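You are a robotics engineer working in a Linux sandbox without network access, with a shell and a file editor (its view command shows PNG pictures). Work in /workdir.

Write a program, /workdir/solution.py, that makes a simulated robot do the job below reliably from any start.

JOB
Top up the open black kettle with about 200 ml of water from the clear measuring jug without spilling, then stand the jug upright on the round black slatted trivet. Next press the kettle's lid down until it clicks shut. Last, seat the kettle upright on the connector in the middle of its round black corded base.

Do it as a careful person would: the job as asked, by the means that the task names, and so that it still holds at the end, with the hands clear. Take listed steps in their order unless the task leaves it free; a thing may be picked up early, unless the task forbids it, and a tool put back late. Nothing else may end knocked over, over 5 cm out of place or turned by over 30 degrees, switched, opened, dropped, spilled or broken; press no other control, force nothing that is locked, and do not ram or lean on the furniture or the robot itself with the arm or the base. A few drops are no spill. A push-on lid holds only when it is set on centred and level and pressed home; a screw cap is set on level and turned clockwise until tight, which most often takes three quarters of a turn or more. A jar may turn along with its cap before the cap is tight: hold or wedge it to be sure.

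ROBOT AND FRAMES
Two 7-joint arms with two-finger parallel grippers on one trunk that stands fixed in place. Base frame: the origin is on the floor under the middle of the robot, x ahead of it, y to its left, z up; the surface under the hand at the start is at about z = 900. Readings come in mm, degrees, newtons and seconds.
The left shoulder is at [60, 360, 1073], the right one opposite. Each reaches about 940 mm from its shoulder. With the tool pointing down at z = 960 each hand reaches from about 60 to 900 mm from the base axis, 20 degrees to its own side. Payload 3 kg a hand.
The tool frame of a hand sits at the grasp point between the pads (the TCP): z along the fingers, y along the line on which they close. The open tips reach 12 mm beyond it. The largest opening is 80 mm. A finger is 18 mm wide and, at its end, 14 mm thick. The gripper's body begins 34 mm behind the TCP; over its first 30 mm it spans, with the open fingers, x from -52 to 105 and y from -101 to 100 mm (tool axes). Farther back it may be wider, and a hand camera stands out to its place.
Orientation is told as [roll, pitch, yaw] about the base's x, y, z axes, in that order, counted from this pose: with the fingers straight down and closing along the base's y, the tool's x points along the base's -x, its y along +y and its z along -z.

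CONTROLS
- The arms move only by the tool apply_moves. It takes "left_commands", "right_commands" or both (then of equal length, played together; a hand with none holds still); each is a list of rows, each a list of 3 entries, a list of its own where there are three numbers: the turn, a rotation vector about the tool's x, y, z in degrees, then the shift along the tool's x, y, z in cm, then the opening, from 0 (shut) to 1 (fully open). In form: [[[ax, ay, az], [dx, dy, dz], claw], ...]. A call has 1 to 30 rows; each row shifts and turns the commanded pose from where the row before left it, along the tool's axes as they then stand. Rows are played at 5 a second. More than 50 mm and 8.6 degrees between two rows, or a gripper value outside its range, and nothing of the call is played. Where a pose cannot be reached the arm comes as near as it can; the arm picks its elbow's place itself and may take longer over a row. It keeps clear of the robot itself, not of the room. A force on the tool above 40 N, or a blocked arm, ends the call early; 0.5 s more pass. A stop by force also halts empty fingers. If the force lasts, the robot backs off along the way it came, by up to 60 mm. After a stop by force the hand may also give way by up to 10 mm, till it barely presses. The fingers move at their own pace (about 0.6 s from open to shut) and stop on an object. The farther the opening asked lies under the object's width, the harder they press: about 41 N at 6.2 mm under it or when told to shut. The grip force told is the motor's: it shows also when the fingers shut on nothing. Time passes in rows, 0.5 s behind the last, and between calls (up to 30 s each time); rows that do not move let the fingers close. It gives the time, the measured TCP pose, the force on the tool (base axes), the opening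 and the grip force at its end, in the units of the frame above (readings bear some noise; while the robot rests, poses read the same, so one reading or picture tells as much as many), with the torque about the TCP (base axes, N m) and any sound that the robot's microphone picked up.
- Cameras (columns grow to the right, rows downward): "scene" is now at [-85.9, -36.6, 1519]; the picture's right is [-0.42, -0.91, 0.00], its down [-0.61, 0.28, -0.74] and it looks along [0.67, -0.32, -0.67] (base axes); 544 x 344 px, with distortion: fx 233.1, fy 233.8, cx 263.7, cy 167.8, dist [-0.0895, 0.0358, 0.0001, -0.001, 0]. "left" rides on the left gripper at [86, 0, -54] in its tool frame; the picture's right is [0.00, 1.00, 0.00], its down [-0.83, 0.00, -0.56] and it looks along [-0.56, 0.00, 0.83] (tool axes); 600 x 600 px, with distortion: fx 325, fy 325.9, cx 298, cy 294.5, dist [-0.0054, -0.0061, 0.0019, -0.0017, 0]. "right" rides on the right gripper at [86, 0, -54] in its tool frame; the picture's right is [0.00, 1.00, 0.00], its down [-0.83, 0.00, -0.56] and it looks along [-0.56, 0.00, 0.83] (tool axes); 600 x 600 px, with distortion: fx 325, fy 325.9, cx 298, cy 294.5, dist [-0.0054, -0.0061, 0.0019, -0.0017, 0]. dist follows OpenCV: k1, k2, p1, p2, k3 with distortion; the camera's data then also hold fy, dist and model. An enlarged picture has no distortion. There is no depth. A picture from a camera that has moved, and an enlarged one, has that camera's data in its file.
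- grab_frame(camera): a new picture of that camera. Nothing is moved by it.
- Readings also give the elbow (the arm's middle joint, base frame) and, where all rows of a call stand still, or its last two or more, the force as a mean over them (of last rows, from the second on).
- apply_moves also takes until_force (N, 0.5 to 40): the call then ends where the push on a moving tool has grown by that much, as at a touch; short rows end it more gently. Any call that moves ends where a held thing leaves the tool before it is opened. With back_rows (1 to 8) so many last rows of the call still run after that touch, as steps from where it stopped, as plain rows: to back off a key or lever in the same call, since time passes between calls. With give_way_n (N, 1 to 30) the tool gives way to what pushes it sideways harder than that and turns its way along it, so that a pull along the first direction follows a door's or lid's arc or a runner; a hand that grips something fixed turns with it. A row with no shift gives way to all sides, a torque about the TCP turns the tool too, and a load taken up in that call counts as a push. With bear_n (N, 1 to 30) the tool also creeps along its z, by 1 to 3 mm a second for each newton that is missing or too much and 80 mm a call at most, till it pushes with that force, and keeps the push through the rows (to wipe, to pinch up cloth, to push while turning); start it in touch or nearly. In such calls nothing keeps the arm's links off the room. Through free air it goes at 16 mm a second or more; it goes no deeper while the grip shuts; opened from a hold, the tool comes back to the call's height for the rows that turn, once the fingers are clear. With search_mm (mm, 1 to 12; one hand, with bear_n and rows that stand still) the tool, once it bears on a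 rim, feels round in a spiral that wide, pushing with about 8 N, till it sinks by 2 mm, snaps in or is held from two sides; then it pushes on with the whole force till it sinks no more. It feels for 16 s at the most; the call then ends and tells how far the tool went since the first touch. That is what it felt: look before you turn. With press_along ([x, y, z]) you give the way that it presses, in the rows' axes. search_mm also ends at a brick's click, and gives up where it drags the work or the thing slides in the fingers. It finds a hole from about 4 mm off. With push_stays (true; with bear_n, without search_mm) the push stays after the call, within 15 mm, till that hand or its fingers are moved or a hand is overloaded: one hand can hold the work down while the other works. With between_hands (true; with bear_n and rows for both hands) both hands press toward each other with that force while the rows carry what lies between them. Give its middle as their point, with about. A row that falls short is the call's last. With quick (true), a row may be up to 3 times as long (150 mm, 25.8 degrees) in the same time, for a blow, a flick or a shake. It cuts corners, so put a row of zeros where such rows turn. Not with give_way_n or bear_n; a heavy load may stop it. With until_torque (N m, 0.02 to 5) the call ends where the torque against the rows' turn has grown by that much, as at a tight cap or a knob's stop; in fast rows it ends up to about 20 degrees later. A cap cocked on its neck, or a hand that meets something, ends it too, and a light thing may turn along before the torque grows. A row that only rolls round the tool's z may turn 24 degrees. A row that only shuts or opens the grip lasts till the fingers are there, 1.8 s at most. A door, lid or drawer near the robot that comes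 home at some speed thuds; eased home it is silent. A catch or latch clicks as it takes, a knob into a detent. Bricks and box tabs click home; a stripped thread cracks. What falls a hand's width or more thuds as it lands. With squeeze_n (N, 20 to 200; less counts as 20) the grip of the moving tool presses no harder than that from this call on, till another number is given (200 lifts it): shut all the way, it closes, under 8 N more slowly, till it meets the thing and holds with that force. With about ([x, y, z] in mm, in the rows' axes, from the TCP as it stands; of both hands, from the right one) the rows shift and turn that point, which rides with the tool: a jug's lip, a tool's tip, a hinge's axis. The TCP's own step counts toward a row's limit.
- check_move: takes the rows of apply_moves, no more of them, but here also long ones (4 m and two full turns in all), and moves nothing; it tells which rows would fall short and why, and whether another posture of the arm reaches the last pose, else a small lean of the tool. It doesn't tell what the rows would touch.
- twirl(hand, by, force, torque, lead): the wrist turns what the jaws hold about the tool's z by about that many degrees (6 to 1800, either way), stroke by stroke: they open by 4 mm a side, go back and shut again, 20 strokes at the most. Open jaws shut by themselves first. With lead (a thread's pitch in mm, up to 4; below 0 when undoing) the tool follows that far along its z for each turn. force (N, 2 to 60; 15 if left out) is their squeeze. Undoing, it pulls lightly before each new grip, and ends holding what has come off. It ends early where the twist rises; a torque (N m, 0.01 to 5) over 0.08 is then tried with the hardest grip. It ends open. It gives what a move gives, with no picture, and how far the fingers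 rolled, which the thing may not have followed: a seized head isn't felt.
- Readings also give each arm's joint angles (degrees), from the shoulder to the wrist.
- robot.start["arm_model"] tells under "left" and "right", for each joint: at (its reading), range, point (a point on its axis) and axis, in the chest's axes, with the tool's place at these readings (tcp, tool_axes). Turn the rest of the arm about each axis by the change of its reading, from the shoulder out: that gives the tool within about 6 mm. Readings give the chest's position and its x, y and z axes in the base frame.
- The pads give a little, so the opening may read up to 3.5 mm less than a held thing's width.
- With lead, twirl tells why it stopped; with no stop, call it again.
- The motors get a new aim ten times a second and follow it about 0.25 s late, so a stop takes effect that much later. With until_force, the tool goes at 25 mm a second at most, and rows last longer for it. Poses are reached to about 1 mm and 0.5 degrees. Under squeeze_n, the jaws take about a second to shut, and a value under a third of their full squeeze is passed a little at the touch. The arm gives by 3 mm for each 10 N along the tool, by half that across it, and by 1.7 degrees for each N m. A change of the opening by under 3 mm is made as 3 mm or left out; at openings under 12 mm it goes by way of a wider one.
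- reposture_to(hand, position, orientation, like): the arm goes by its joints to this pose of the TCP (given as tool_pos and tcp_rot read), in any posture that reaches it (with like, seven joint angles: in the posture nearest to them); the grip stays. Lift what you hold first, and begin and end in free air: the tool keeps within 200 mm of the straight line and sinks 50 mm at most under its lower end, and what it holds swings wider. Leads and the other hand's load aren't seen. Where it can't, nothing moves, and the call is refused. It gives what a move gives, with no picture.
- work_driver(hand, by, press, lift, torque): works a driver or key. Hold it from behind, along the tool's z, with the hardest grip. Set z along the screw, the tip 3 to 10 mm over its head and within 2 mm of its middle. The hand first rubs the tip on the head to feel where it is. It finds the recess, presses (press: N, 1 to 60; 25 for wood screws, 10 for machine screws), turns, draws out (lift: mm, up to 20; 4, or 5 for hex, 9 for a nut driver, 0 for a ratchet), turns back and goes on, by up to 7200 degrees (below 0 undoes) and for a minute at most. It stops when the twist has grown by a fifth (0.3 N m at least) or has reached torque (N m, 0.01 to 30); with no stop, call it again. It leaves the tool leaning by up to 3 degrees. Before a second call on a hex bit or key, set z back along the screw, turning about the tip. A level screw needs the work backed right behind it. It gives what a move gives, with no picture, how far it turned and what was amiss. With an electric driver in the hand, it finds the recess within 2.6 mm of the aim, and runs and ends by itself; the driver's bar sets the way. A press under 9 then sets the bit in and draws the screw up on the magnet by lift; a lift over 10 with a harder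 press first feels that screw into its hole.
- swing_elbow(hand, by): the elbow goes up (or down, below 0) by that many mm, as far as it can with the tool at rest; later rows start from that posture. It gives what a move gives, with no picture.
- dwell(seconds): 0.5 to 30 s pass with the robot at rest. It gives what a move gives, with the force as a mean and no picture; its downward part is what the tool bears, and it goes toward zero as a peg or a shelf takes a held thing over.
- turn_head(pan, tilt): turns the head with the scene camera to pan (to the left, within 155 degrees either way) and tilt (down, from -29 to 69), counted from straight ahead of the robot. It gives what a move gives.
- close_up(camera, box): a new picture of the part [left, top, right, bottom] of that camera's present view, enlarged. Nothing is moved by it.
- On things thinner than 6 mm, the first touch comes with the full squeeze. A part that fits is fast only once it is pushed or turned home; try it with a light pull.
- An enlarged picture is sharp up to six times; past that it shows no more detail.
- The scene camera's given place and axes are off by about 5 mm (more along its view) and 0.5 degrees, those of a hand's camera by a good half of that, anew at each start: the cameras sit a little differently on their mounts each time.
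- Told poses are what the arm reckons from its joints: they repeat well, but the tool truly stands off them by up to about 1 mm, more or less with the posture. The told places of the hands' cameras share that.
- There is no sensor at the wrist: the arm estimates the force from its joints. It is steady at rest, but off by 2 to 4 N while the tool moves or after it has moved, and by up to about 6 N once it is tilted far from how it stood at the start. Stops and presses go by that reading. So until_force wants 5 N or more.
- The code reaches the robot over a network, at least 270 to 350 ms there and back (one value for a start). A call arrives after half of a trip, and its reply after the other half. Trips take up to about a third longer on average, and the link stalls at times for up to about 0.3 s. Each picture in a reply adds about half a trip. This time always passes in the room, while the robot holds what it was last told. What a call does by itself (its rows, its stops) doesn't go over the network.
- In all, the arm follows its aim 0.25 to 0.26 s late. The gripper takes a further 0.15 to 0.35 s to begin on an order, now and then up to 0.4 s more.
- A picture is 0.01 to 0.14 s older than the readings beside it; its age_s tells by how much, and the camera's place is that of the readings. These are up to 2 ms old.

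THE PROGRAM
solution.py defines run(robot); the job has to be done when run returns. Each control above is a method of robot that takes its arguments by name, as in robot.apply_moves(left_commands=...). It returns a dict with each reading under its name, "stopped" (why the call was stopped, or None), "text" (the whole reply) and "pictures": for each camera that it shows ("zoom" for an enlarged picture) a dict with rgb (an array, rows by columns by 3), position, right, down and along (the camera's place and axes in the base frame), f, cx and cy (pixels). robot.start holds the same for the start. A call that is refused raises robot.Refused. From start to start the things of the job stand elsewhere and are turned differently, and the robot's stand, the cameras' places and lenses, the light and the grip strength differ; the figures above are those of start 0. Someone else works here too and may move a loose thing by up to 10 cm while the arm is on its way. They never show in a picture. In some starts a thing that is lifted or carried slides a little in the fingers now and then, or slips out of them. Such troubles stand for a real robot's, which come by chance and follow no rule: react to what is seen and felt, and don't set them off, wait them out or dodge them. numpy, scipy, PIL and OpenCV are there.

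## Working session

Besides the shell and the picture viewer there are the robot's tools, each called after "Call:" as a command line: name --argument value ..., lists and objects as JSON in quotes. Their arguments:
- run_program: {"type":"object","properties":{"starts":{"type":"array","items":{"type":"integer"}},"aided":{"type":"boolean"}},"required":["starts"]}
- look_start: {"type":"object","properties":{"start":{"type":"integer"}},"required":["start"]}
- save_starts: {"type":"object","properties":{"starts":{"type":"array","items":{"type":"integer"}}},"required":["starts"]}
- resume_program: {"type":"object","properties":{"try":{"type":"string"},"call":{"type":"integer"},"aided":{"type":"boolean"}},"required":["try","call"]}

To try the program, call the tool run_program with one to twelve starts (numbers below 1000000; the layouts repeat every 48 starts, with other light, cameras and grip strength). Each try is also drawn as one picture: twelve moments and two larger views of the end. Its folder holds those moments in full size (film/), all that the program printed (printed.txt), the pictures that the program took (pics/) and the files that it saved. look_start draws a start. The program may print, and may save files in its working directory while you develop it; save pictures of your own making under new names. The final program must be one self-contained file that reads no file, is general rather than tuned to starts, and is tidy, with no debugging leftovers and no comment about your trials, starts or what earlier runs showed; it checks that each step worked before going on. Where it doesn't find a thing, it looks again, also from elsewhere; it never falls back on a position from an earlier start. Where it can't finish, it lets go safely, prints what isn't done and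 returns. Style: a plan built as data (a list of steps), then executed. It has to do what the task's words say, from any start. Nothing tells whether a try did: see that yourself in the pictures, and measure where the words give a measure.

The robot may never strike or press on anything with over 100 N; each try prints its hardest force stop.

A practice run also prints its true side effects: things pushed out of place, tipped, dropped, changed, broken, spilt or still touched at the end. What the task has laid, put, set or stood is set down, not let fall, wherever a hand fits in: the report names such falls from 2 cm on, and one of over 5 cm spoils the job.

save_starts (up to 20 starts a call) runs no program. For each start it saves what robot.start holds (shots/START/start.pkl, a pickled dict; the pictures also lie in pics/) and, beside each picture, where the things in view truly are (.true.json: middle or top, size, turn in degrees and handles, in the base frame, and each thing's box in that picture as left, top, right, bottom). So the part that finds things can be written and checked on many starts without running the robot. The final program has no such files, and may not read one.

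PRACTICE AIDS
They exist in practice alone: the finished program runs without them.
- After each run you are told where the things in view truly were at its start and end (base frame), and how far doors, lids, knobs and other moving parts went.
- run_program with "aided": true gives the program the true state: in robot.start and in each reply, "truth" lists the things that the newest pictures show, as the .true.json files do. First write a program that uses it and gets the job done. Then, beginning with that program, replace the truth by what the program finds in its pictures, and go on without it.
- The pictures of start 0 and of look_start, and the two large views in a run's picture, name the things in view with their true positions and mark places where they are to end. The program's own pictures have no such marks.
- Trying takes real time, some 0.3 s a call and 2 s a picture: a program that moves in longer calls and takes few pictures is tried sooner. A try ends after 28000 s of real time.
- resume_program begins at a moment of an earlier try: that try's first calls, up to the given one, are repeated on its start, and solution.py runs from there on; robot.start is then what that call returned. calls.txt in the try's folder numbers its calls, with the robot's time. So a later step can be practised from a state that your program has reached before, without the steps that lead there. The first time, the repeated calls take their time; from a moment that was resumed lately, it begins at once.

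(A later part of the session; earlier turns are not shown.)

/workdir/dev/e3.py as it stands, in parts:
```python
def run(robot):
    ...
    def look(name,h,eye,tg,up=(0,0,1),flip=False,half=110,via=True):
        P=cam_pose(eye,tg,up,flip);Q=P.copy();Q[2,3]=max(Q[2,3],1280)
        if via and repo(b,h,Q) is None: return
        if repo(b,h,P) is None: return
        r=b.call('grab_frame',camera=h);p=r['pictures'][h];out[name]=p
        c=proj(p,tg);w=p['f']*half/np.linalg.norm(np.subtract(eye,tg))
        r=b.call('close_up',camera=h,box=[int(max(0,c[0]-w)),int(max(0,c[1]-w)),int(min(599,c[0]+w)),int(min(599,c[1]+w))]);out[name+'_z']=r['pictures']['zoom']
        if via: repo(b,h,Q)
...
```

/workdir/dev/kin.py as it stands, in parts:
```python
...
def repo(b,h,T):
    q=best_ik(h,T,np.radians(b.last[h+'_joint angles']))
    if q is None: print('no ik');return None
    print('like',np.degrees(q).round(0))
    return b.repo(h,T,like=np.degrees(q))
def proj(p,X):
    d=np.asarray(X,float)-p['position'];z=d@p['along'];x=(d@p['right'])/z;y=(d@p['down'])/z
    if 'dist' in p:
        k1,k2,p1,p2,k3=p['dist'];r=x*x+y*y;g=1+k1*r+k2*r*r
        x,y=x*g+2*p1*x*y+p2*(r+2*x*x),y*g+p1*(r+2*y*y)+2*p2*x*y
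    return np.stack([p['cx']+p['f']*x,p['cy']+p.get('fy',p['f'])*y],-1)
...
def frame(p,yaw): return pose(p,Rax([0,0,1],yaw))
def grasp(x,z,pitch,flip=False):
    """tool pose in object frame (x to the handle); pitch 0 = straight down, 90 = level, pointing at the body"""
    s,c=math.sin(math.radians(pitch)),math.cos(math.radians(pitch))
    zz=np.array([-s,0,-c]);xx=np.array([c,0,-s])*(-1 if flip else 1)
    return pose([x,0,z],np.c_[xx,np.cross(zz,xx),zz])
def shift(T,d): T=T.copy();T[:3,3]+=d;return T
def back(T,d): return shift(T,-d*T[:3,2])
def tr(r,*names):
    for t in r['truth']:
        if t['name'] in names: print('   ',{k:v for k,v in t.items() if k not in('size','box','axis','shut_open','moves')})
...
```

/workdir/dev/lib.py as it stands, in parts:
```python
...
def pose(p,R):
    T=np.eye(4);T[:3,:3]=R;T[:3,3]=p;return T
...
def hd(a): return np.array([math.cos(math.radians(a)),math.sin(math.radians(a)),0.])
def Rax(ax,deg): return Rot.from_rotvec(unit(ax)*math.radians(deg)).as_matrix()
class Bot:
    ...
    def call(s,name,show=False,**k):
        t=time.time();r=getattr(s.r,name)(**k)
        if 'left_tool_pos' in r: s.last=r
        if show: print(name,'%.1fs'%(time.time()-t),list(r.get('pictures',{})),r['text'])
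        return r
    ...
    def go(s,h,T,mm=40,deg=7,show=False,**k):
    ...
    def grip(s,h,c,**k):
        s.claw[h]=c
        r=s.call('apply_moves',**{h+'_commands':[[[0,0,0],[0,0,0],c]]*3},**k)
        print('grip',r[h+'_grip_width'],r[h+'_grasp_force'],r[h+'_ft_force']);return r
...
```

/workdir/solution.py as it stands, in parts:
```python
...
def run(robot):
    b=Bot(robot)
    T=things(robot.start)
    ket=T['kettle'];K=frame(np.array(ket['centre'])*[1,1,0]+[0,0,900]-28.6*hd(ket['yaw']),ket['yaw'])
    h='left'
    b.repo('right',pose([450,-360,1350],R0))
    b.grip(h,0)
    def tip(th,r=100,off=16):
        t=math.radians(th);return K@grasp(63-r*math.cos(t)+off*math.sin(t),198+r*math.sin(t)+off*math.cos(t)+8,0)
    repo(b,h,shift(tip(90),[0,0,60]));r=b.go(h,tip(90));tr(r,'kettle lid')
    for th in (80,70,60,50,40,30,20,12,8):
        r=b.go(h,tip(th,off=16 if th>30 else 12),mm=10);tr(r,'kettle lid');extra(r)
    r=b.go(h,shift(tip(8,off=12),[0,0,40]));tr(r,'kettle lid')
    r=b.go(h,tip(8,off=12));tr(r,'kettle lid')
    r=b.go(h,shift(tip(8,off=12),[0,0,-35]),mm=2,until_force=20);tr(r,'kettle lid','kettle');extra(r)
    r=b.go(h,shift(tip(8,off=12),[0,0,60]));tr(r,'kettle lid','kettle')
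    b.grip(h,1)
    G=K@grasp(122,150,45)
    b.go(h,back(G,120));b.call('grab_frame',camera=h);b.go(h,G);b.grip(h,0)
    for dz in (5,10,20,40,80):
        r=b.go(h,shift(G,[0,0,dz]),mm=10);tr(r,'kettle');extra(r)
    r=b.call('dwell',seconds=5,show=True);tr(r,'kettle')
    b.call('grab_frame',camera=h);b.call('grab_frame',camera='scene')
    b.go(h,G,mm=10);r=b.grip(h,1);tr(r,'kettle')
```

```bash
cd /workdir; cut -c1-260 runs/008_start24/printed.txt | head -75
```

```text
repo right [450.1, -360.2, 1349.6] [9.8, -24.8, -6.8, 102.3, -2.8, 102.2, 3.1]
grip 0.0 29.3 [0.0, -0.7, -0.3]
like [ 15. -15.  24. 104.   6.  89.  32.]
repo left [414.2, 33.3, 1266.4] [15.8, -14.4, 23.0, 104.3, 5.4, 89.1, 32.0]
left at [414.9, 33.6, 1205.8] err [0.  0.3 0.2] [-0.1  0.  -0. ] q [16.1, -15.7, 23.2, 114.5, 6.1, 80.1, 31.4] F [-1.1, -2.0, 1.6] [0.15, -0.08, 0.14] w 0.0 29.7 t 6.2
    {'name': 'kettle lid', 'centre': [443.0, 29.0, 1156.0], 'handles': [[422.0, 32.0, 1176.0]], 'pivot': [435.0, 31.0, 1099.0], 'now': 81.8}
left at [432.2, 31.1, 1207.5] err [ 0.2 -0.3 -0.2] [-0.1  0.  -0. ] q [15.6, -12.9, 23.1, 111.6, 5.0, 80.3, 31.3] F [-2.1, 0.2, -0.3] [-0.1, -0.18, -0.02] w 0.0 29.4 t 7.5
    {'name': 'kettle lid', 'centre': [443.0, 29.0, 1156.0], 'handles': [[422.0, 32.0, 1176.0]], 'pivot': [435.0, 31.0, 1099.0], 'now': 81.8}
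   | []
left at [449.4, 29.6, 1205.4] err [ 0.4 -0.   0. ] [-0.1 -0.1 -0. ] q [15.1, -10.2, 23.1, 109.3, 3.9, 80.0, 31.1] F [-1.2, 0.3, 0.3] [-0.06, -0.12, 0.05] w 0.0 28.8 t 8.6
    {'name': 'kettle lid', 'centre': [475.0, 26.0, 1141.0], 'handles': [[469.0, 27.0, 1169.0]], 'pivot': [435.0, 31.0, 1099.0], 'now': 46.2}
   | []
left at [466.6, 27.5, 1200.6] err [ 0.1 -0.3  0. ] [-0.  -0.1 -0. ] q [14.7, -7.4, 23.0, 107.3, 2.9, 79.5, 31.0] F [-1.2, -0.9, 0.0] [0.19, -0.19, -0.06] w 0.0 29.6 t 9.8
    {'name': 'kettle lid', 'centre': [493.0, 24.0, 1099.0], 'handles': [[509.0, 23.0, 1122.0]], 'pivot': [435.0, 31.0, 1099.0], 'now': -0.0}
   | ['heard: click']
left at [483.1, 25.9, 1193.2] err [-0.6 -0.2 -0.3] [-0.1 -0.1 -0. ] q [14.4, -4.8, 22.9, 105.6, 1.8, 78.7, 30.9] F [-1.3, 0.5, -1.3] [-0.04, -0.15, 0.02] w 0.0 29.3 t 11.1
    {'name': 'kettle lid', 'centre': [493.0, 24.0, 1099.0], 'handles': [[509.0, 23.0, 1122.0]], 'pivot': [435.0, 31.0, 1099.0], 'now': -0.0}
   | []
left at [496.6, 25.0, 1182.3] err [0.2 0.3 0.2] [-0.  -0.1 -0. ] q [14.2, -2.6, 22.8, 104.9, 0.9, 77.4, 30.8] F [-2.1, 0.5, 1.5] [-0.01, -0.26, -0.01] w 0.0 29.1 t 12.3
    {'name': 'kettle lid', 'centre': [493.0, 24.0, 1099.0], 'handles': [[509.0, 23.0, 1122.0]], 'pivot': [435.0, 31.0, 1099.0], 'now': -0.0}
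   | []
left at [510.9, 23.1, 1165.8] err [ 0.  -0.1  0.6] [-0.1 -0.1 -0. ] q [14.1, 0.0, 22.7, 104.6, -0.1, 75.5, 30.8] F [-1.5, 0.3, 1.2] [-0.09, -0.26, 0.1] w 0.0 29.5 t 13.7
    {'name': 'kettle lid', 'centre': [493.0, 24.0, 1099.0], 'handles': [[509.0, 23.0, 1122.0]], 'pivot': [435.0, 31.0, 1099.0], 'now': -0.0}
   | []
left at [520.4, 22.6, 1150.8] err [-0.2  0.4  0.7] [-0.  -0.1 -0. ] q [14.0, 1.7, 22.5, 104.8, -0.7, 73.6, 30.7] F [-0.4, 0.3, 0.2] [0.02, -0.32, 0.05] w 0.0 29.3 t 14.9
    {'name': 'kettle lid', 'centre': [493.0, 24.0, 1099.0], 'handles': [[509.0, 23.0, 1122.0]], 'pivot': [435.0, 31.0, 1099.0], 'now': -0.0}
   | []
left at [525.1, 21.5, 1138.7] err [ 0.5 -0.2 -0.2] [-0.1 -0.1 -0. ] q [14.0, 2.7, 22.5, 105.3, -1.2, 72.1, 30.9] F [-1.6, 0.0, 2.4] [-0.01, -0.32, 0.09] w 0.0 29.8 t 16.1
    {'name': 'kettle lid', 'centre': [493.0, 24.0, 1099.0], 'handles': [[509.0, 23.0, 1122.0]], 'pivot': [435.0, 31.0, 1099.0], 'now': -0.0}
   | []
left at [527.3, 20.8, 1138.1] err [ 0.2 -0.6 -6.3] [ 0.1 -0.3  0. ] q [14.0, 3.0, 22.5, 105.1, -1.3, 71.8, 30.8] F [-3.5, 1.2, 12.1] [-0.01, -0.24, 0.08] w 0.0 29.2 t 17.1
    {'name': 'kettle lid', 'centre': [493.0, 24.0, 1099.0], 'handles': [[509.0, 23.0, 1122.0]], 'pivot': [435.0, 31.0, 1099.0], 'now': -0.0}
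   | []
left at [527.9, 21.5, 1171.5] err [-0.3  0.1  0.3] [-0.  -0.1 -0. ] q [14.1, 2.7, 22.4, 100.6, -1.2, 76.8, 30.7] F [0.4, -0.8, -1.0] [0.09, -0.03, -0.01] w 0.0 29.4 t 18.1
    {'name': 'kettle lid', 'centre': [493.0, 24.0, 1099.0], 'handles': [[509.0, 23.0, 1122.0]], 'pivot': [435.0, 31.0, 1099.0], 'now': -0.0}
stopped stopped in row 1 (left hand): the force on the tool passed its limit at 40 N (the readings are from after the stop); the commanded pose is now the measured one
left at [526.9, 21.8, 1138.2] err [ 0.7  0.3 -6.4] [-0.1  0.1  0. ] q [14.1, 3.1, 22.3, 104.9, -1.3, 72.3, 30.8] F [-0.2, 0.4, 3.1] [0.0, 0.01, 0.01] w 0.0 29.0 t 19.3
    {'name': 'kettle lid', 'centre': [493.0, 24.0, 1099.0], 'handles': [[509.0, 23.0, 1122.0]], 'pivot': [435.0, 31.0, 1099.0], 'now': -0.0}
stopped stopped in row 7 (left hand): the force on the tool changed by as much as was asked; the commanded pose now lies on the row's line, as far along as the tool got
left at [527.1, 21.8, 1138.1] err [  0.5   0.3 -41.3] [ 0.1 -0.2  0. ] q [14.1, 2.9, 22.3, 105.2, -1.2, 71.9, 30.7] F [1.2, -1.2, 1.7] [0.1, -0.01, -0.04] w 0.0 0.1 t 21.6
    {'name': 'kettle', 'centre': [465.0, 28.0, 998.0], 'yaw': 173.0, 'tilt': 0, 'foot_top_z': [900.0, 1096.0], 'handles': [[372.0, 38.0, 1013.0]]}
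    {'name': 'kettle lid', 'centre': [493.0, 24.0, 1099.0], 'handles': [[509.0, 22.0, 1122.0]], 'pivot': [435.0, 31.0, 1099.0], 'now': -0.0}
   | ['stops so far: 1, the hardest at 40 N', "stopped in row 7 (left hand): the force on the tool changed by as much as was asked; the commanded pose now lies on the row's line, as far along as the tool got"]
left at [527.4, 21.9, 1191.1] err [0.3 0.5 0.7] [ 0.   0.3 -0. ] q [14.2, 2.9, 22.2, 97.4, -1.0, 80.1, 30.6] F [-1.3, 0.3, -0.5] [-0.01, -0.21, 0.05] w 0.0 0.1 t 22.8
    {'name': 'kettle', 'centre': [465.0, 28.0, 998.0], 'yaw': 173.0, 'tilt': 0, 'foot_top_z': [900.0, 1096.0], 'handles': [[372.0, 38.0, 1013.0]]}
    {'name': 'kettle lid', 'centre': [493.0, 24.0, 1099.0], 'handles': [[509.0, 22.0, 1122.0]], 'pivot': [435.0, 31.0, 1099.0], 'now': -0.0}
grip 79.9 0.1 [-0.7, 0.4, -0.6]
left at [287.6, 46.8, 1136.0] err [-0.7  0.2 -0.9] [-0.1  0.1  0.3] q [24.9, -55.5, 38.6, 160.8, -4.8, 37.1, 54.7] F [0.6, 0.0, 1.8] [-0.13, 0.13, -0.09] w 79.9 0.0 t 27.1
left at [371.3, 38.2, 1050.4] err [ 0.3  0.3 -0.9] [-0.2  0.3  0.4] q [1.7, -38.7, 51.7, 161.1, -12.6, 13.3, 60.2] F [-0.5, 1.4, 1.8] [-0.29, 0.02, -0.15] w 79.9 0.1 t 29.2
grip 23.2 42.3 [-0.6, 2.0, 1.8]
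left at [372.1, 38.0, 1053.5] err [1.1 0.2 1. ] [-0.1  0.6  0.4] q [2.4, -38.5, 50.7, 160.9, -12.4, 13.9, 59.5] F [1.0, 0.8, -6.3] [-0.31, 0.14, -0.23] w 23.2 42.4 t 32.2
    {'name': 'kettle', 'centre': [465.0, 28.0, 1000.0], 'yaw': 173.0, 'tilt': 1, 'foot_top_z': [900.0, 1099.0], 'handles': [[372.0, 38.0, 1016.0]]}
   | ['stops so far: 1, the hardest at 40 N']
left at [372.4, 38.5, 1059.2] err [0.4 0.8 0.7] [-0.1  0.5  0.4] q [3.3, -39.0, 49.7, 160.6, -12.1, 14.7, 58.9] F [0.1, -0.7, -5.8] [-0.15, -0.01, -0.16] w 23.2 42.3 t 33.2
    {'name': 'kettle', 'centre': [463.0, 28.0, 1003.0], 'yaw': 173.0, 'tilt': 3, 'foot_top_z': [900.0, 1106.0], 'handles': [[371.0, 39.0, 1022.0]]}
   | ['stops so far: 1, the hardest at 40 N']
left at [371.4, 38.3, 1070.1] err [ 0.5  0.5 -0.6] [-0.1  0.5  0.4] q [5.2, -39.6, 47.7, 160.0, -11.5, 16.7, 57.7] F [0.3, 0.9, -5.8] [-0.18, 0.12, -0.21] w 23.0 42.0 t 34.5
    {'name': 'kettle', 'centre': [458.0, 29.0, 1009.0], 'yaw': 173.0, 'tilt': 6, 'foot_top_z': [899.0, 1118.0], 'handles': [[367.0, 39.0, 1034.0]]}
   | ['stops so far: 1, the hardest at 40 N']
left at [371.7, 37.6, 1090.3] err [ 0.1 -0.2 -0.5] [-0.1  0.5  0.5] q [7.6, -40.6, 44.6, 158.6, -10.7, 19.9, 55.4] F [0.6, -0.6, -6.4] [-0.14, 0.25, -0.23] w 23.0 42.5 t 35.7
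    {'name': 'kettle', 'centre': [449.0, 29.0, 1019.0], 'yaw': 173.0, 'tilt': 13, 'foot_top_z': [899.0, 1139.0], 'handles': [[362.0, 39.0, 1055.0]]}
   | ['stops so far: 1, the hardest at 40 N']
left at [371.7, 37.5, 1130.1] err [ 0.2 -0.3 -0.3] [-0.1  0.6  0.4] q [11.3, -42.5, 39.7, 155.2, -9.2, 26.2, 51.4] F [0.9, 1.4, -7.3] [-0.11, 0.09, -0.1] w 23.0 41.8 t 37.5
    {'name': 'kettle', 'centre': [420.0, 32.0, 1039.0], 'yaw': 173.0, 'tilt': 32, 'foot_top_z': [898.0, 1180.0], 'handles': [[349.0, 40.0, 1102.0]]}
   | ['stops so far: 1, the hardest at 40 N']
dwell 7.6s [] t: 43.3
left_tool_pos: [372.2, 37.7, 1130.2]
left_tcp_rot: [0.5, -44.5, -6.5]
left_ft_force: [0.1, 1.5, -7.8]
left_mean force: [0.03, 1.56, -7.89]
left_ft_torque: [-0.17, -0.01, -0.12]
left_grip_width: 23.0
left_grasp_force: 42.5
left_joint angles: [11.2, -42.5, 39.7, 155.2, -9.3, 26.1, 51.5]
left_elbow: [-113.9, 339.9, 1348.9]
```

View /workdir/runs/008_start24/film.png

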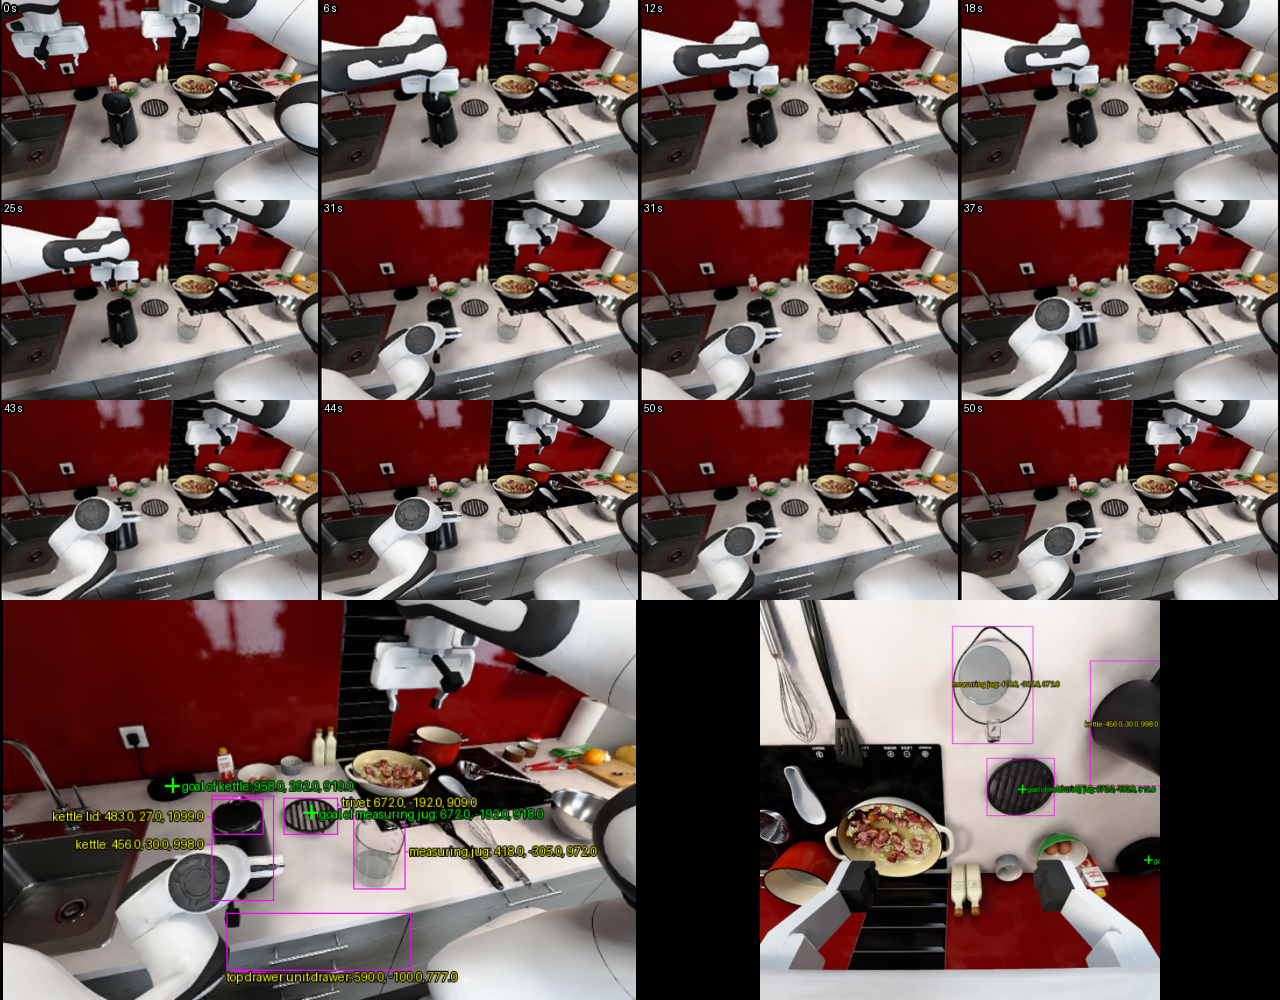

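```bash
cd /workdir && cat >> dev/kin.py <<'E'
def sidegrasp(x,z,psi,roll=0):
    zz=-hd(psi);xx=hd(psi+90)*(1 if psi<0 else -1)
    return pose([x,0,z],Rax([0,1,0],roll)@np.c_[xx,np.cross(zz,xx),zz])
def kframe(r):
    T={t['name']:t for t in r['truth']};ket=T['kettle']
    return frame(np.array(ket['centre'])*[1,1,0]+[0,0,900]-28.6*hd(ket['yaw']),ket['yaw'])
def zoom(b,cam,tg,half):
    p=b.call('grab_frame',camera=cam)['pictures'][cam]
    c=proj(p,tg);w=p['f']*half/np.linalg.norm(np.subtract(p['position'],tg));H,W=p['rgb'].shape[:2]
    return b.call('close_up',camera=cam,box=[int(max(0,c[0]-w)),int(max(0,c[1]-w)),int(min(W-1,c[0]+w)),int(min(H-1,c[1]+w))])['pictures']['zoom']
E
cat dev/base.py dev/kin.py > dev/lib.py
cat > dev/e5.py <<'E'
def run(robot):
    b=Bot(robot);h='left'
    K=kframe(robot.start)
    b.grip(h,.7)
    for psi,x in((-70,88),(-55,88)):
        print('=====',psi,x)
        G=K@sidegrasp(x,178,psi)
        if repo(b,h,shift(back(G,90),[0,0,120])) is None: continue
        b.go(h,back(G,90));b.go(h,G,mm=10);r=b.grip(h,0);tr(r,'kettle')
        for dz in (5,10,20,40,80):
            r=b.go(h,shift(G,[0,0,dz]),mm=10);tr(r,'kettle')
        r=b.call('dwell',seconds=3);tr(r,'kettle');print(r['left_mean force'],r['left_ft_torque'])
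        zoom(b,'scene',G[:3,3],200);b.call('grab_frame',camera=h)
        b.go(h,G,mm=10);r=b.grip(h,.7);tr(r,'kettle');r=b.go(h,back(G,90));K=kframe(r)
E
cat dev/lib.py dev/e5.py > solution.py; cat runs/008_start24/calls.txt | sed -n 14,22p
```

```text
14 18.1 s apply_moves
15 19.3 s apply_moves
16 21.6 s apply_moves
17 22.8 s apply_moves
18 24.8 s apply_moves
19 27.1 s apply_moves
20 27.4 s grab_frame
21 29.2 s apply_moves
22 31.2 s apply_moves
```

Call:
resume_program --try "runs/008_start24" --call 17 --aided true

```text
start 24: the program ran to its end; ended at 77 s after 33 calls; force stops 1, the hardest at 40 N; side effects: none; picture: runs/009_start24/film.png
truly, at the start (base frame, mm): measuring jug middle [418.0, -305.0, 972.0], turned 8.0 degrees; kettle middle [465.0, 28.0, 998.0], turned 174.0 degrees; trivet top [672.0, -192.0, 918.0], turned -6.0 degrees; kettle lid middle [443.0, 29.0, 1156.0], turned to 81.8 degrees (shut 0.0, open 82.0); kettle base top [958.0, 292.0, 917.0], turned -126.0 degrees; kettle switch middle [452.0, 126.0, 922.0], turned to 0.0 degrees (shut 0.0, open 14.0)
truly, at the end (base frame, mm): measuring jug middle [418.0, -305.0, 972.0], turned 8.0 degrees; kettle middle [462.0, 28.0, 998.0], turned 174.0 degrees; trivet top [672.0, -192.0, 918.0], turned -6.0 degrees; kettle lid middle [490.0, 25.0, 1099.0], turned to -0.0 degrees (shut 0.0, open 82.0); kettle base top [958.0, 292.0, 917.0], turned -126.0 degrees; kettle switch middle [449.0, 127.0, 922.0], turned to 0.0 degrees (shut 0.0, open 14.0); top drawer unit drawer middle [590.0, -100.0, 777.0], slid to 0.0 (shut 0.0, open 635.0)
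truly, parts that move: kettle lid turns from 0 (shut) to 82 (open) degrees: 81.8 at the start, -0 to 81.8 on the way, -0 at the end; kettle switch turns from 0 (shut) to 14 (open) degrees: 0 at the start, 0 to 0 on the way, 0 at the end; top drawer unit drawer slides from 0 (shut) to 635 (open) mm: 0 at the start, 0 to 0 on the way, 0 at the end
1.8 [-2.5, 1.0, 3.5]
    {'name': 'kettle', 'centre': [464.0, 28.0, 998.0], 'yaw': 173.0, 'tilt': 0, 'foot_top_z': [900.0, 1096.0], 'handles': [[371.0, 38.0, 1013.0]]}
left at [405.4, 34.7, 1081.4] err [-0.7  1.6 -0.2] [0.4 0.  0.3] q [54.2, -23.6, -18.8, 160.5, 147.8, 49.9, -76.3] F [-0.5, -0.3, -5.6] [-0.24, -0.3, 0.2] w 25.9 41.8 t 60.8
    {'name': 'kettle', 'centre': [463.0, 28.0, 999.0], 'yaw': 173.0, 'tilt': 1, 'foot_top_z': [900.0, 1099.0], 'handles': [[371.0, 39.0, 1016.0]]}
left at [405.2, 34.3, 1086.3] err [-0.3  1.7  0.1] [-0.2  0.  -0.4] q [54.3, -24.6, -18.5, 160.1, 147.7, 47.9, -74.9] F [-0.6, -1.4, -7.7] [-0.15, 0.35, 0.17] w 25.9 42.1 t 61.8
    {'name': 'kettle', 'centre': [460.0, 28.0, 1003.0], 'yaw': 173.0, 'tilt': 3, 'foot_top_z': [900.0, 1106.0], 'handles': [[368.0, 39.0, 1022.0]]}
left at [405.4, 34.2, 1096.4] err [-0.4  1.6  0.2] [-0.5  0.1 -0.9] q [55.8, -26.2, -19.5, 159.4, 147.3, 45.3, -74.1] F [-0.8, -0.6, -9.5] [-0.01, 0.68, 0.09] w 25.9 41.9 t 62.8
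    {'name': 'kettle', 'centre': [459.0, 28.0, 1012.0], 'yaw': 173.0, 'tilt': 3, 'foot_top_z': [907.0, 1116.0], 'handles': [[367.0, 39.0, 1033.0]]}
left at [404.9, 33.8, 1117.7] err [0.2 0.3 0.3] [ 0.  -0.1 -0.2] q [55.4, -28.8, -18.2, 158.3, 147.2, 42.2, -73.5] F [-1.0, 0.2, -9.5] [-0.02, 0.53, -0.02] w 25.9 41.8 t 64.0
    {'name': 'kettle', 'centre': [460.0, 28.0, 1034.0], 'yaw': 173.0, 'tilt': 3, 'foot_top_z': [931.0, 1137.0], 'handles': [[368.0, 39.0, 1053.0]]}
left at [404.8, 34.4, 1158.1] err [ 0.  -0.1 -0.2] [ 0.1 -0.1  0. ] q [55.2, -33.1, -16.1, 155.4, 145.7, 35.5, -70.1] F [-0.2, 0.2, -9.7] [0.05, 0.57, -0.06] w 25.9 42.4 t 65.6
    {'name': 'kettle', 'centre': [460.0, 29.0, 1074.0], 'yaw': 173.0, 'tilt': 3, 'foot_top_z': [971.0, 1177.0], 'handles': [[368.0, 39.0, 1093.0]]}
    {'name': 'kettle', 'centre': [460.0, 29.0, 1074.0], 'yaw': 173.0, 'tilt': 3, 'foot_top_z': [971.0, 1177.0], 'handles': [[368.0, 39.0, 1093.0]]}
[-0.32, 0.12, -9.7] [0.08, 0.58, -0.04]
left at [404.4, 34.2, 1081.4] err [ 0.5 -3.4 -0.2] [0.9 0.  1.1] q [54.4, -23.6, -19.1, 160.8, 148.1, 50.7, -77.4] F [-4.1, 0.5, 3.6] [0.21, 0.0, 0.18] w 25.9 42.4 t 73.2
grip 56.0 0.1 [-1.5, -1.4, 2.1]
    {'name': 'kettle', 'centre': [462.0, 28.0, 998.0], 'yaw': 174.0, 'tilt': 0, 'foot_top_z': [900.0, 1096.0], 'handles': [[369.0, 39.0, 1013.0]]}
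left at [361.3, 112.5, 1077.7] err [0.2 0.3 0.4] [-0.  -0.1  0.1] q [48.9, -43.2, -23.3, 173.7, 136.3, 43.2, -73.1] F [-0.2, -1.3, 0.8] [0.05, 0.01, 0.15] w 56.0 0.0 t 77.2
```

```bash
cd /workdir; cut -c1-230 runs/009_start24/printed.txt | head -34; ls runs/009_start24/pics; python3 - <<'E'
import cv2,glob,numpy as np
fs=sorted(glob.glob('/workdir/runs/009_start24/pics/*zoom.png'))+sorted(glob.glob('/workdir/runs/009_start24/pics/*left.png'))[-2:]
ims=[cv2.resize(cv2.imread(f),(600,600)) for f in fs];print(fs)
cv2.imwrite('/workdir/v/a.png',np.vstack([np.hstack(ims[:2]),np.hstack(ims[-2:])]))
E
```

```text
grip 55.6 0.1 [-0.4, 0.6, -0.3]
===== -70 88
like [ 14. -45.   0. 163. 104.  67. -31.]
repo left [385.9, 122.8, 1197.9] [14.6, -44.7, -0.3, 163.3, 103.6, 66.1, -31.5]
left at [385.6, 122.7, 1077.5] err [0.2 0.5 0.2] [0.1 0.  0.1] q [14.8, -28.1, -3.0, 168.4, 109.1, 73.3, -53.6] F [0.4, 0.2, 2.9] [0.29, 0.06, 0.03] w 55.6 0.1 t 29.4
left at [405.6, 35.0, 1077.8] err [0.5 0.2 0.1] [-0.1  0.1  0. ] q [21.9, -18.1, 5.7, 159.0, 124.0, 67.1, -57.5] F [-1.2, 0.5, 1.0] [0.07, 0.09, 0.24] w 55.6 0.0 t 32.2
grip 25.7 42.6 [-1.5, 0.0, 3.8]
    {'name': 'kettle', 'centre': [465.0, 28.0, 998.0], 'yaw': 173.0, 'tilt': 0, 'foot_top_z': [900.0, 1096.0], 'handles': [[372.0, 38.0, 1013.0]]}
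left at [406.0, 35.6, 1081.7] err [-0.   1.3 -0.4] [-0.1  0.1  0.3] q [21.9, -18.7, 5.7, 159.0, 123.9, 66.7, -57.1] F [0.1, -1.3, -5.8] [0.06, -0.21, 0.3] w 25.6 42.6 t 35.0
    {'name': 'kettle', 'centre': [464.0, 28.0, 999.0], 'yaw': 173.0, 'tilt': 1, 'foot_top_z': [900.0, 1099.0], 'handles': [[371.0, 39.0, 1016.0]]}
left at [406.0, 35.6, 1086.0] err [-0.   2.  -0.4] [-0.5  0.1 -0.8] q [22.1, -19.5, 5.8, 158.8, 123.5, 65.9, -55.1] F [-0.7, -0.6, -7.7] [0.36, 0.51, 0.24] w 25.6 42.5 t 36.0
    {'name': 'kettle', 'centre': [461.0, 28.0, 1002.0], 'yaw': 174.0, 'tilt': 2, 'foot_top_z': [900.0, 1105.0], 'handles': [[369.0, 38.0, 1021.0]]}
left at [406.2, 35.0, 1097.5] err [-0.1  0.5  0.3] [-0.1  0.1 -0.3] q [22.2, -21.0, 5.9, 158.6, 123.3, 65.3, -54.0] F [-0.9, -1.6, -9.0] [0.23, 0.51, 0.12] w 25.6 41.8 t 37.0
    {'name': 'kettle', 'centre': [462.0, 27.0, 1014.0], 'yaw': 174.0, 'tilt': 2, 'foot_top_z': [911.0, 1116.0], 'handles': [[369.0, 38.0, 1033.0]]}
left at [406.0, 35.3, 1117.5] err [ 0.   0.5 -0.1] [ 0.2  0.1 -0. ] q [22.3, -23.8, 6.0, 158.1, 122.4, 63.8, -51.3] F [-0.7, -1.1, -9.7] [0.13, 0.73, 0.18] w 25.6 41.4 t 38.2
    {'name': 'kettle', 'centre': [462.0, 27.0, 1034.0], 'yaw': 174.0, 'tilt': 2, 'foot_top_z': [932.0, 1136.0], 'handles': [[370.0, 38.0, 1053.0]]}
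left at [405.8, 35.2, 1157.8] err [ 0.2  0.2 -0. ] [ 0.2  0.1 -0. ] q [22.7, -28.8, 6.3, 156.5, 120.2, 60.4, -44.9] F [-2.3, -0.8, -10.4] [0.11, 0.65, 0.27] w 25.6 41.8 t 39.8
    {'name': 'kettle', 'centre': [462.0, 27.0, 1074.0], 'yaw': 174.0, 'tilt': 2, 'foot_top_z': [972.0, 1177.0], 'handles': [[369.0, 38.0, 1093.0]]}
    {'name': 'kettle', 'centre': [462.0, 27.0, 1074.0], 'yaw': 174.0, 'tilt': 2, 'foot_top_z': [972.0, 1176.0], 'handles': [[369.0, 38.0, 1093.0]]}
[-2.36, -0.85, -10.12] [0.14, 0.69, 0.28]
left at [405.3, 35.0, 1080.4] err [ 0.8 -2.4  0.1] [0.3 0.2 1.1] q [21.7, -18.3, 5.8, 159.1, 124.1, 67.4, -58.4] F [-3.3, -1.6, 0.8] [0.32, 0.06, 0.18] w 25.6 41.7 t 47.4
grip 55.4 0.1 [-1.6, -0.8, 1.2]
    {'name': 'kettle', 'centre': [464.0, 28.0, 998.0], 'yaw': 174.0, 'tilt': 0, 'foot_top_z': [900.0, 1096.0], 'handles': [[371.0, 38.0, 1013.0]]}
left at [385.3, 123.5, 1077.5] err [ 0.4  0.5 -0.7] [ 0.1 -0.1  0. ] q [14.5, -28.3, -2.8, 168.5, 109.1, 73.3, -53.4] F [-1.5, -2.7, 1.4] [0.21, 0.08, 0.27] w 55.4 0.0 t 51.6
===== -55 88
like [ 38. -55.  -3. 167. 127.  32. -43.]
repo left [361.4, 112.9, 1198.0] [35.7, -55.5, -1.1, 166.9, 126.5, 33.0, -42.2]
left at [361.2, 112.7, 1078.1] err [ 0.2 -0.1  0.2] [ 0.2  0.1 -0. ] q [48.8, -43.3, -23.5, 173.8, 135.8, 43.5, -72.9] F [-1.6, -0.7, 2.3] [0.22, 0.18, 0.18] w 55.4 0.0 t 55.1
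left at [404.3, 33.9, 1078.0] err [ 0.7  0.  -0. ] [ 0.2  0.1 -0. ] q [54.4, -23.2, -19.0, 160.7, 148.0, 50.2, -76.1] F [-2.1, 0.8, 0.3] [-0.23, 0.02, 0.18] w 55.4 0.0 t 57.8
grip 26.3 41.8 [-2.5, 1.0, 3.5]
    {'name': 'kettle', 'centre': [464.0, 28.0, 998.0], 'yaw': 173.0, 'tilt': 0, 'foot_top_z': [900.0, 1096.0], 'handles': [[371.0, 38.0, 1013.0]]}
left at [405.4, 34.7, 1081.4] err [-0.7  1.6 -0.2] [0.4 0.  0.3] q [54.2, -23.6, -18.8, 160.5, 147.8, 49.9, -76.3] F [-0.5, -0.3, -5.6] [-0.24, -0.3, 0.2] w 25.9 41.8 t 60.8
    {'name': 'kettle', 'centre': [463.0, 28.0, 999.0], 'yaw': 173.0, 'tilt': 1, 'foot_top_z': [900.0, 1099.0], 'handles': [[371.0, 39.0, 1016.0]]}
left at [405.2, 34.3, 1086.3] err [-0.3  1.7  0.1] [-0.2  0.  -0.4] q [54.3, -24.6, -18.5, 160.1, 147.7, 47.9, -74.9] F [-0.6, -1.4, -7.7] [-0.15, 0.35, 0.17] w 25.9 42.1 t 61.8
037_scene.json
037_scene.png
038_zoom.json
038_zoom.png
039_left.json
039_left.png
057_scene.json
057_scene.png
058_zoom.json
058_zoom.png
059_left.json
059_left.png
['/workdir/runs/009_start24/pics/038_zoom.png', '/workdir/runs/009_start24/pics/058_zoom.png', '/workdir/runs/009_start24/pics/039_left.png', '/workdir/runs/009_start24/pics/059_left.png']
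```

View /workdir/v/a.png

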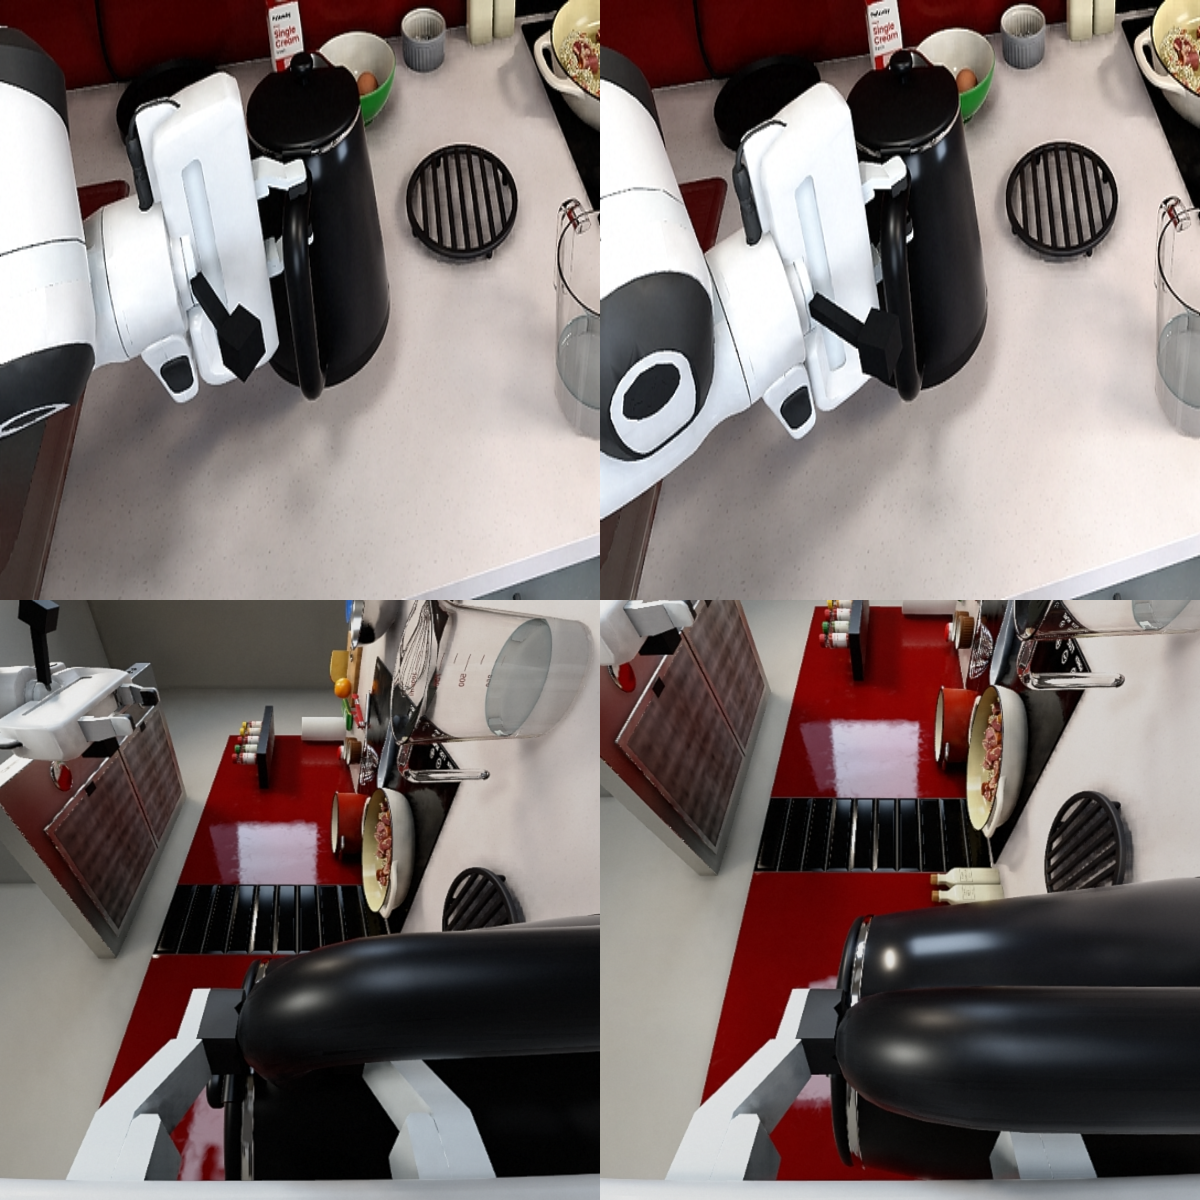

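```bash
cd /workdir && cat >> dev/kin.py <<'E'
def jframe(r):
    T={t['name']:t for t in r['truth']};j=T['measuring jug']
    return frame(np.array(j['centre'])*[1,1,0]+[0,0,900]-19*hd(j['yaw']),j['yaw'])
E
cat dev/base.py dev/kin.py > dev/lib.py
cat > dev/e6.py <<'E'
def run(robot):
    b=Bot(robot);h='right'
    J=jframe(robot.start)
    b.grip(h,.7)
    for x,z,pitch,flip in((80,130,10,True),(92,123,45,True),(96,108,70,True),(84,128,45,True)):
        print('=====',x,z,pitch)
        G=J@grasp(x,z,pitch,flip)
        if repo(b,h,shift(back(G,90),[0,0,60])) is None: continue
        b.go(h,back(G,90));b.go(h,G,mm=10);r=b.grip(h,0);tr(r,'measuring jug')
        for dz in (5,15,40):
            r=b.go(h,shift(G,[0,0,dz]),mm=10);tr(r,'measuring jug')
        r=b.call('dwell',seconds=3);tr(r,'measuring jug');print(r['right_mean force'],r['right_ft_torque'])
        b.call('grab_frame',camera=h)
        b.go(h,G,mm=10);r=b.grip(h,.7);tr(r,'measuring jug');r=b.go(h,back(G,90));J=jframe(r)
E
cat dev/lib.py dev/e6.py > solution.py
```

```text
(no output)
```

Call:
run_program --starts '[8]' --aided true

```text
start 8: the program ran to its end; ended at 86 s after 49 calls; force stops 0; side effects: none; picture: runs/010_start8/film.png
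truly, at the start (base frame, mm): measuring jug middle [403.0, -456.0, 972.0], turned -109.0 degrees; kettle middle [462.0, 95.0, 998.0], turned -5.0 degrees; trivet top [493.0, -216.0, 918.0], turned 67.0 degrees; kettle lid middle [484.0, 94.0, 1156.0], turned to 81.8 degrees (shut 0.0, open 82.0); kettle base top [729.0, 237.0, 917.0], turned 8.0 degrees; tap spout middle [662.0, 590.0, 1172.0], turned to 0.0 degrees (shut 0.0, open 60.0)
truly, at the end (base frame, mm): measuring jug middle [401.0, -464.0, 972.0], turned -109.0 degrees; kettle middle [462.0, 95.0, 998.0], turned -5.0 degrees; trivet top [493.0, -216.0, 918.0], turned 67.0 degrees; kettle lid middle [484.0, 94.0, 1156.0], turned to 81.8 degrees (shut 0.0, open 82.0); kettle base top [729.0, 237.0, 917.0], turned 8.0 degrees; slotted turner middle [383.0, -620.0, 916.0], turned 0.0 degrees; whisk middle [340.0, -700.0, 926.0], turned 0.0 degrees; left zone key middle [524.0, -590.0, 905.0], slid to -0.0 (shut 0.0, open 2.0); plus key middle [524.0, -525.0, 905.0], slid to -0.0 (shut 0.0, open 2.0); middle zone key middle [524.0, -645.0, 905.0], slid to -0.0 (shut 0.0, open 2.0); minus key middle [524.0, -485.0, 905.0], slid to -0.0 (shut 0.0, open 2.0); right zone key middle [524.0, -700.0, 905.0], slid to -0.0 (shut 0.0, open 2.0); hob power key middle [524.0, -440.0, 905.0], slid to -0.0 (shut 0.0, open 2.0); duck piece middle [705.0, -601.0, 923.0], turned -90.0 degrees; spoon rest middle [643.0, -775.0, 915.0], turned -89.0 degrees; tap spout middle [662.0, 590.0, 1172.0], turned to 0.0 degrees (shut 0.0, open 60.0)
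truly, parts that move: kettle lid turns from 0 (shut) to 82 (open) degrees: 81.8 at the start, 81.8 to 81.8 on the way, 81.8 at the end; tap spout turns from 0 (shut) to 60 (open) degrees: 0 at the start, 0 to 0 on the way, 0 at the end; plus key slides from 0 (shut) to 2 (open) mm: -0 at the start, -0 to -0 on the way, -0 at the end; minus key slides from 0 (shut) to 2 (open) mm: -0 at the start, -0 to -0 on the way, -0 at the end; left zone key slides from 0 (shut) to 2 (open) mm: -0 at the start, -0 to -0 on the way, -0 at the end; hob power key slides from 0 (shut) to 2 (open) mm: -0 at the start, -0 to -0 on the way, -0 at the end; right zone key slides from 0 (shut) to 2 (open) mm: -0 at the start, -0 to -0 on the way, -0 at the end; top pan drawer unit pan drawer slides from 0 (shut) to 635 (open) mm: 0 at the start, 0 to 0 on the way, 0 at the end
7.3, 29.5] F [2.0, -1.7, 5.0] [-0.43, 0.39, 0.2] w 55.9 0.2 t 64.9
===== 84 128 45
like [-26. -22. -26. 131.  29.  93.  56.]
repo right [360.0, -582.6, 1151.4] [-26.0, -22.0, -26.1, 131.1, 28.6, 92.9, 56.1]
right at [360.0, -582.6, 1092.4] err [ 0.5 -0.1 -0.5] [-0.2  0.1  0.1] q [-25.9, -18.8, -26.9, 136.7, 29.3, 86.5, 50.6] F [1.4, 1.6, 3.1] [-0.45, 0.31, 0.04] w 55.9 0.1 t 68.0
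right at [380.9, -522.3, 1028.1] err [0.2 0.  0. ] [-0.1  0.   0.1] q [-22.8, -19.5, -22.3, 148.0, 34.7, 74.1, 49.4] F [0.3, 0.3, 3.7] [-0.27, 0.2, -0.08] w 55.9 0.0 t 70.9
grip 21.9 29.5 [-0.1, 0.1, 3.6]
    {'name': 'measuring jug', 'centre': [402.0, -461.0, 972.0], 'yaw': -109.0, 'tilt': 0, 'foot_top_z': [900.0, 1045.0], 'handles': [[375.0, -537.0, 980.0]]}
right at [380.9, -522.2, 1031.8] err [-0.7 -0.   1. ] [-0.1 -0.5  0.1] q [-22.9, -20.2, -22.0, 147.9, 34.1, 74.2, 50.2] F [1.2, 0.1, 0.0] [-0.55, 0.44, -0.15] w 21.9 28.9 t 73.8
    {'name': 'measuring jug', 'centre': [401.0, -463.0, 974.0], 'yaw': -109.0, 'tilt': 2, 'foot_top_z': [899.0, 1049.0], 'handles': [[375.0, -538.0, 984.0]]}
right at [381.4, -522.3, 1042.1] err [-0.4  0.5  0.9] [-0.1 -0.5  0.1] q [-23.1, -21.2, -21.8, 147.3, 33.7, 75.3, 51.4] F [1.1, -0.8, -2.6] [-0.31, 0.32, 0.03] w 21.9 28.6 t 74.8
    {'name': 'measuring jug', 'centre': [400.0, -468.0, 979.0], 'yaw': -109.0, 'tilt': 7, 'foot_top_z': [897.0, 1061.0], 'handles': [[374.0, -542.0, 996.0]]}
right at [380.8, -522.3, 1068.1] err [ 0.2 -0.1  0. ] [-0.1 -0.4  0.1] q [-23.5, -23.4, -21.5, 145.5, 32.8, 78.4, 54.1] F [-0.1, 0.8, -0.4] [-0.45, 0.25, -0.02] w 21.9 28.9 t 76.4
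    {'name': 'measuring jug', 'centre': [399.0, -470.0, 1003.0], 'yaw': -109.0, 'tilt': 9, 'foot_top_z': [918.0, 1088.0], 'handles': [[373.0, -544.0, 1023.0]]}
    {'name': 'measuring jug', 'centre': [399.0, -470.0, 1002.0], 'yaw': -109.0, 'tilt': 9, 'foot_top_z': [918.0, 1087.0], 'handles': [[373.0, -544.0, 1022.0]]}
[0.38, 0.92, -0.78] [-0.47, 0.26, -0.12]
right at [380.9, -523.9, 1029.8] err [ 0.3  0.5 -2.2] [-0.2  1.   0.2] q [-22.9, -19.2, -22.8, 147.6, 35.1, 75.0, 49.0] F [0.5, -2.0, 5.6] [0.05, 0.2, 0.04] w 21.9 28.8 t 82.3
grip 55.9 0.0 [0.5, 0.5, 5.3]
    {'name': 'measuring jug', 'centre': [401.0, -464.0, 972.0], 'yaw': -109.0, 'tilt': 0, 'foot_top_z': [900.0, 1045.0], 'handles': [[375.0, -540.0, 980.0]]}
right at [359.7, -583.1, 1092.1] err [-0.1 -0.2 -0.7] [-0.3 -0.1  0.2] q [-26.2, -19.0, -26.7, 136.9, 29.2, 86.3, 50.7] F [1.3, 0.9, 2.2] [-0.3, 0.25, -0.05] w 55.9 0.1 t 86.0
```

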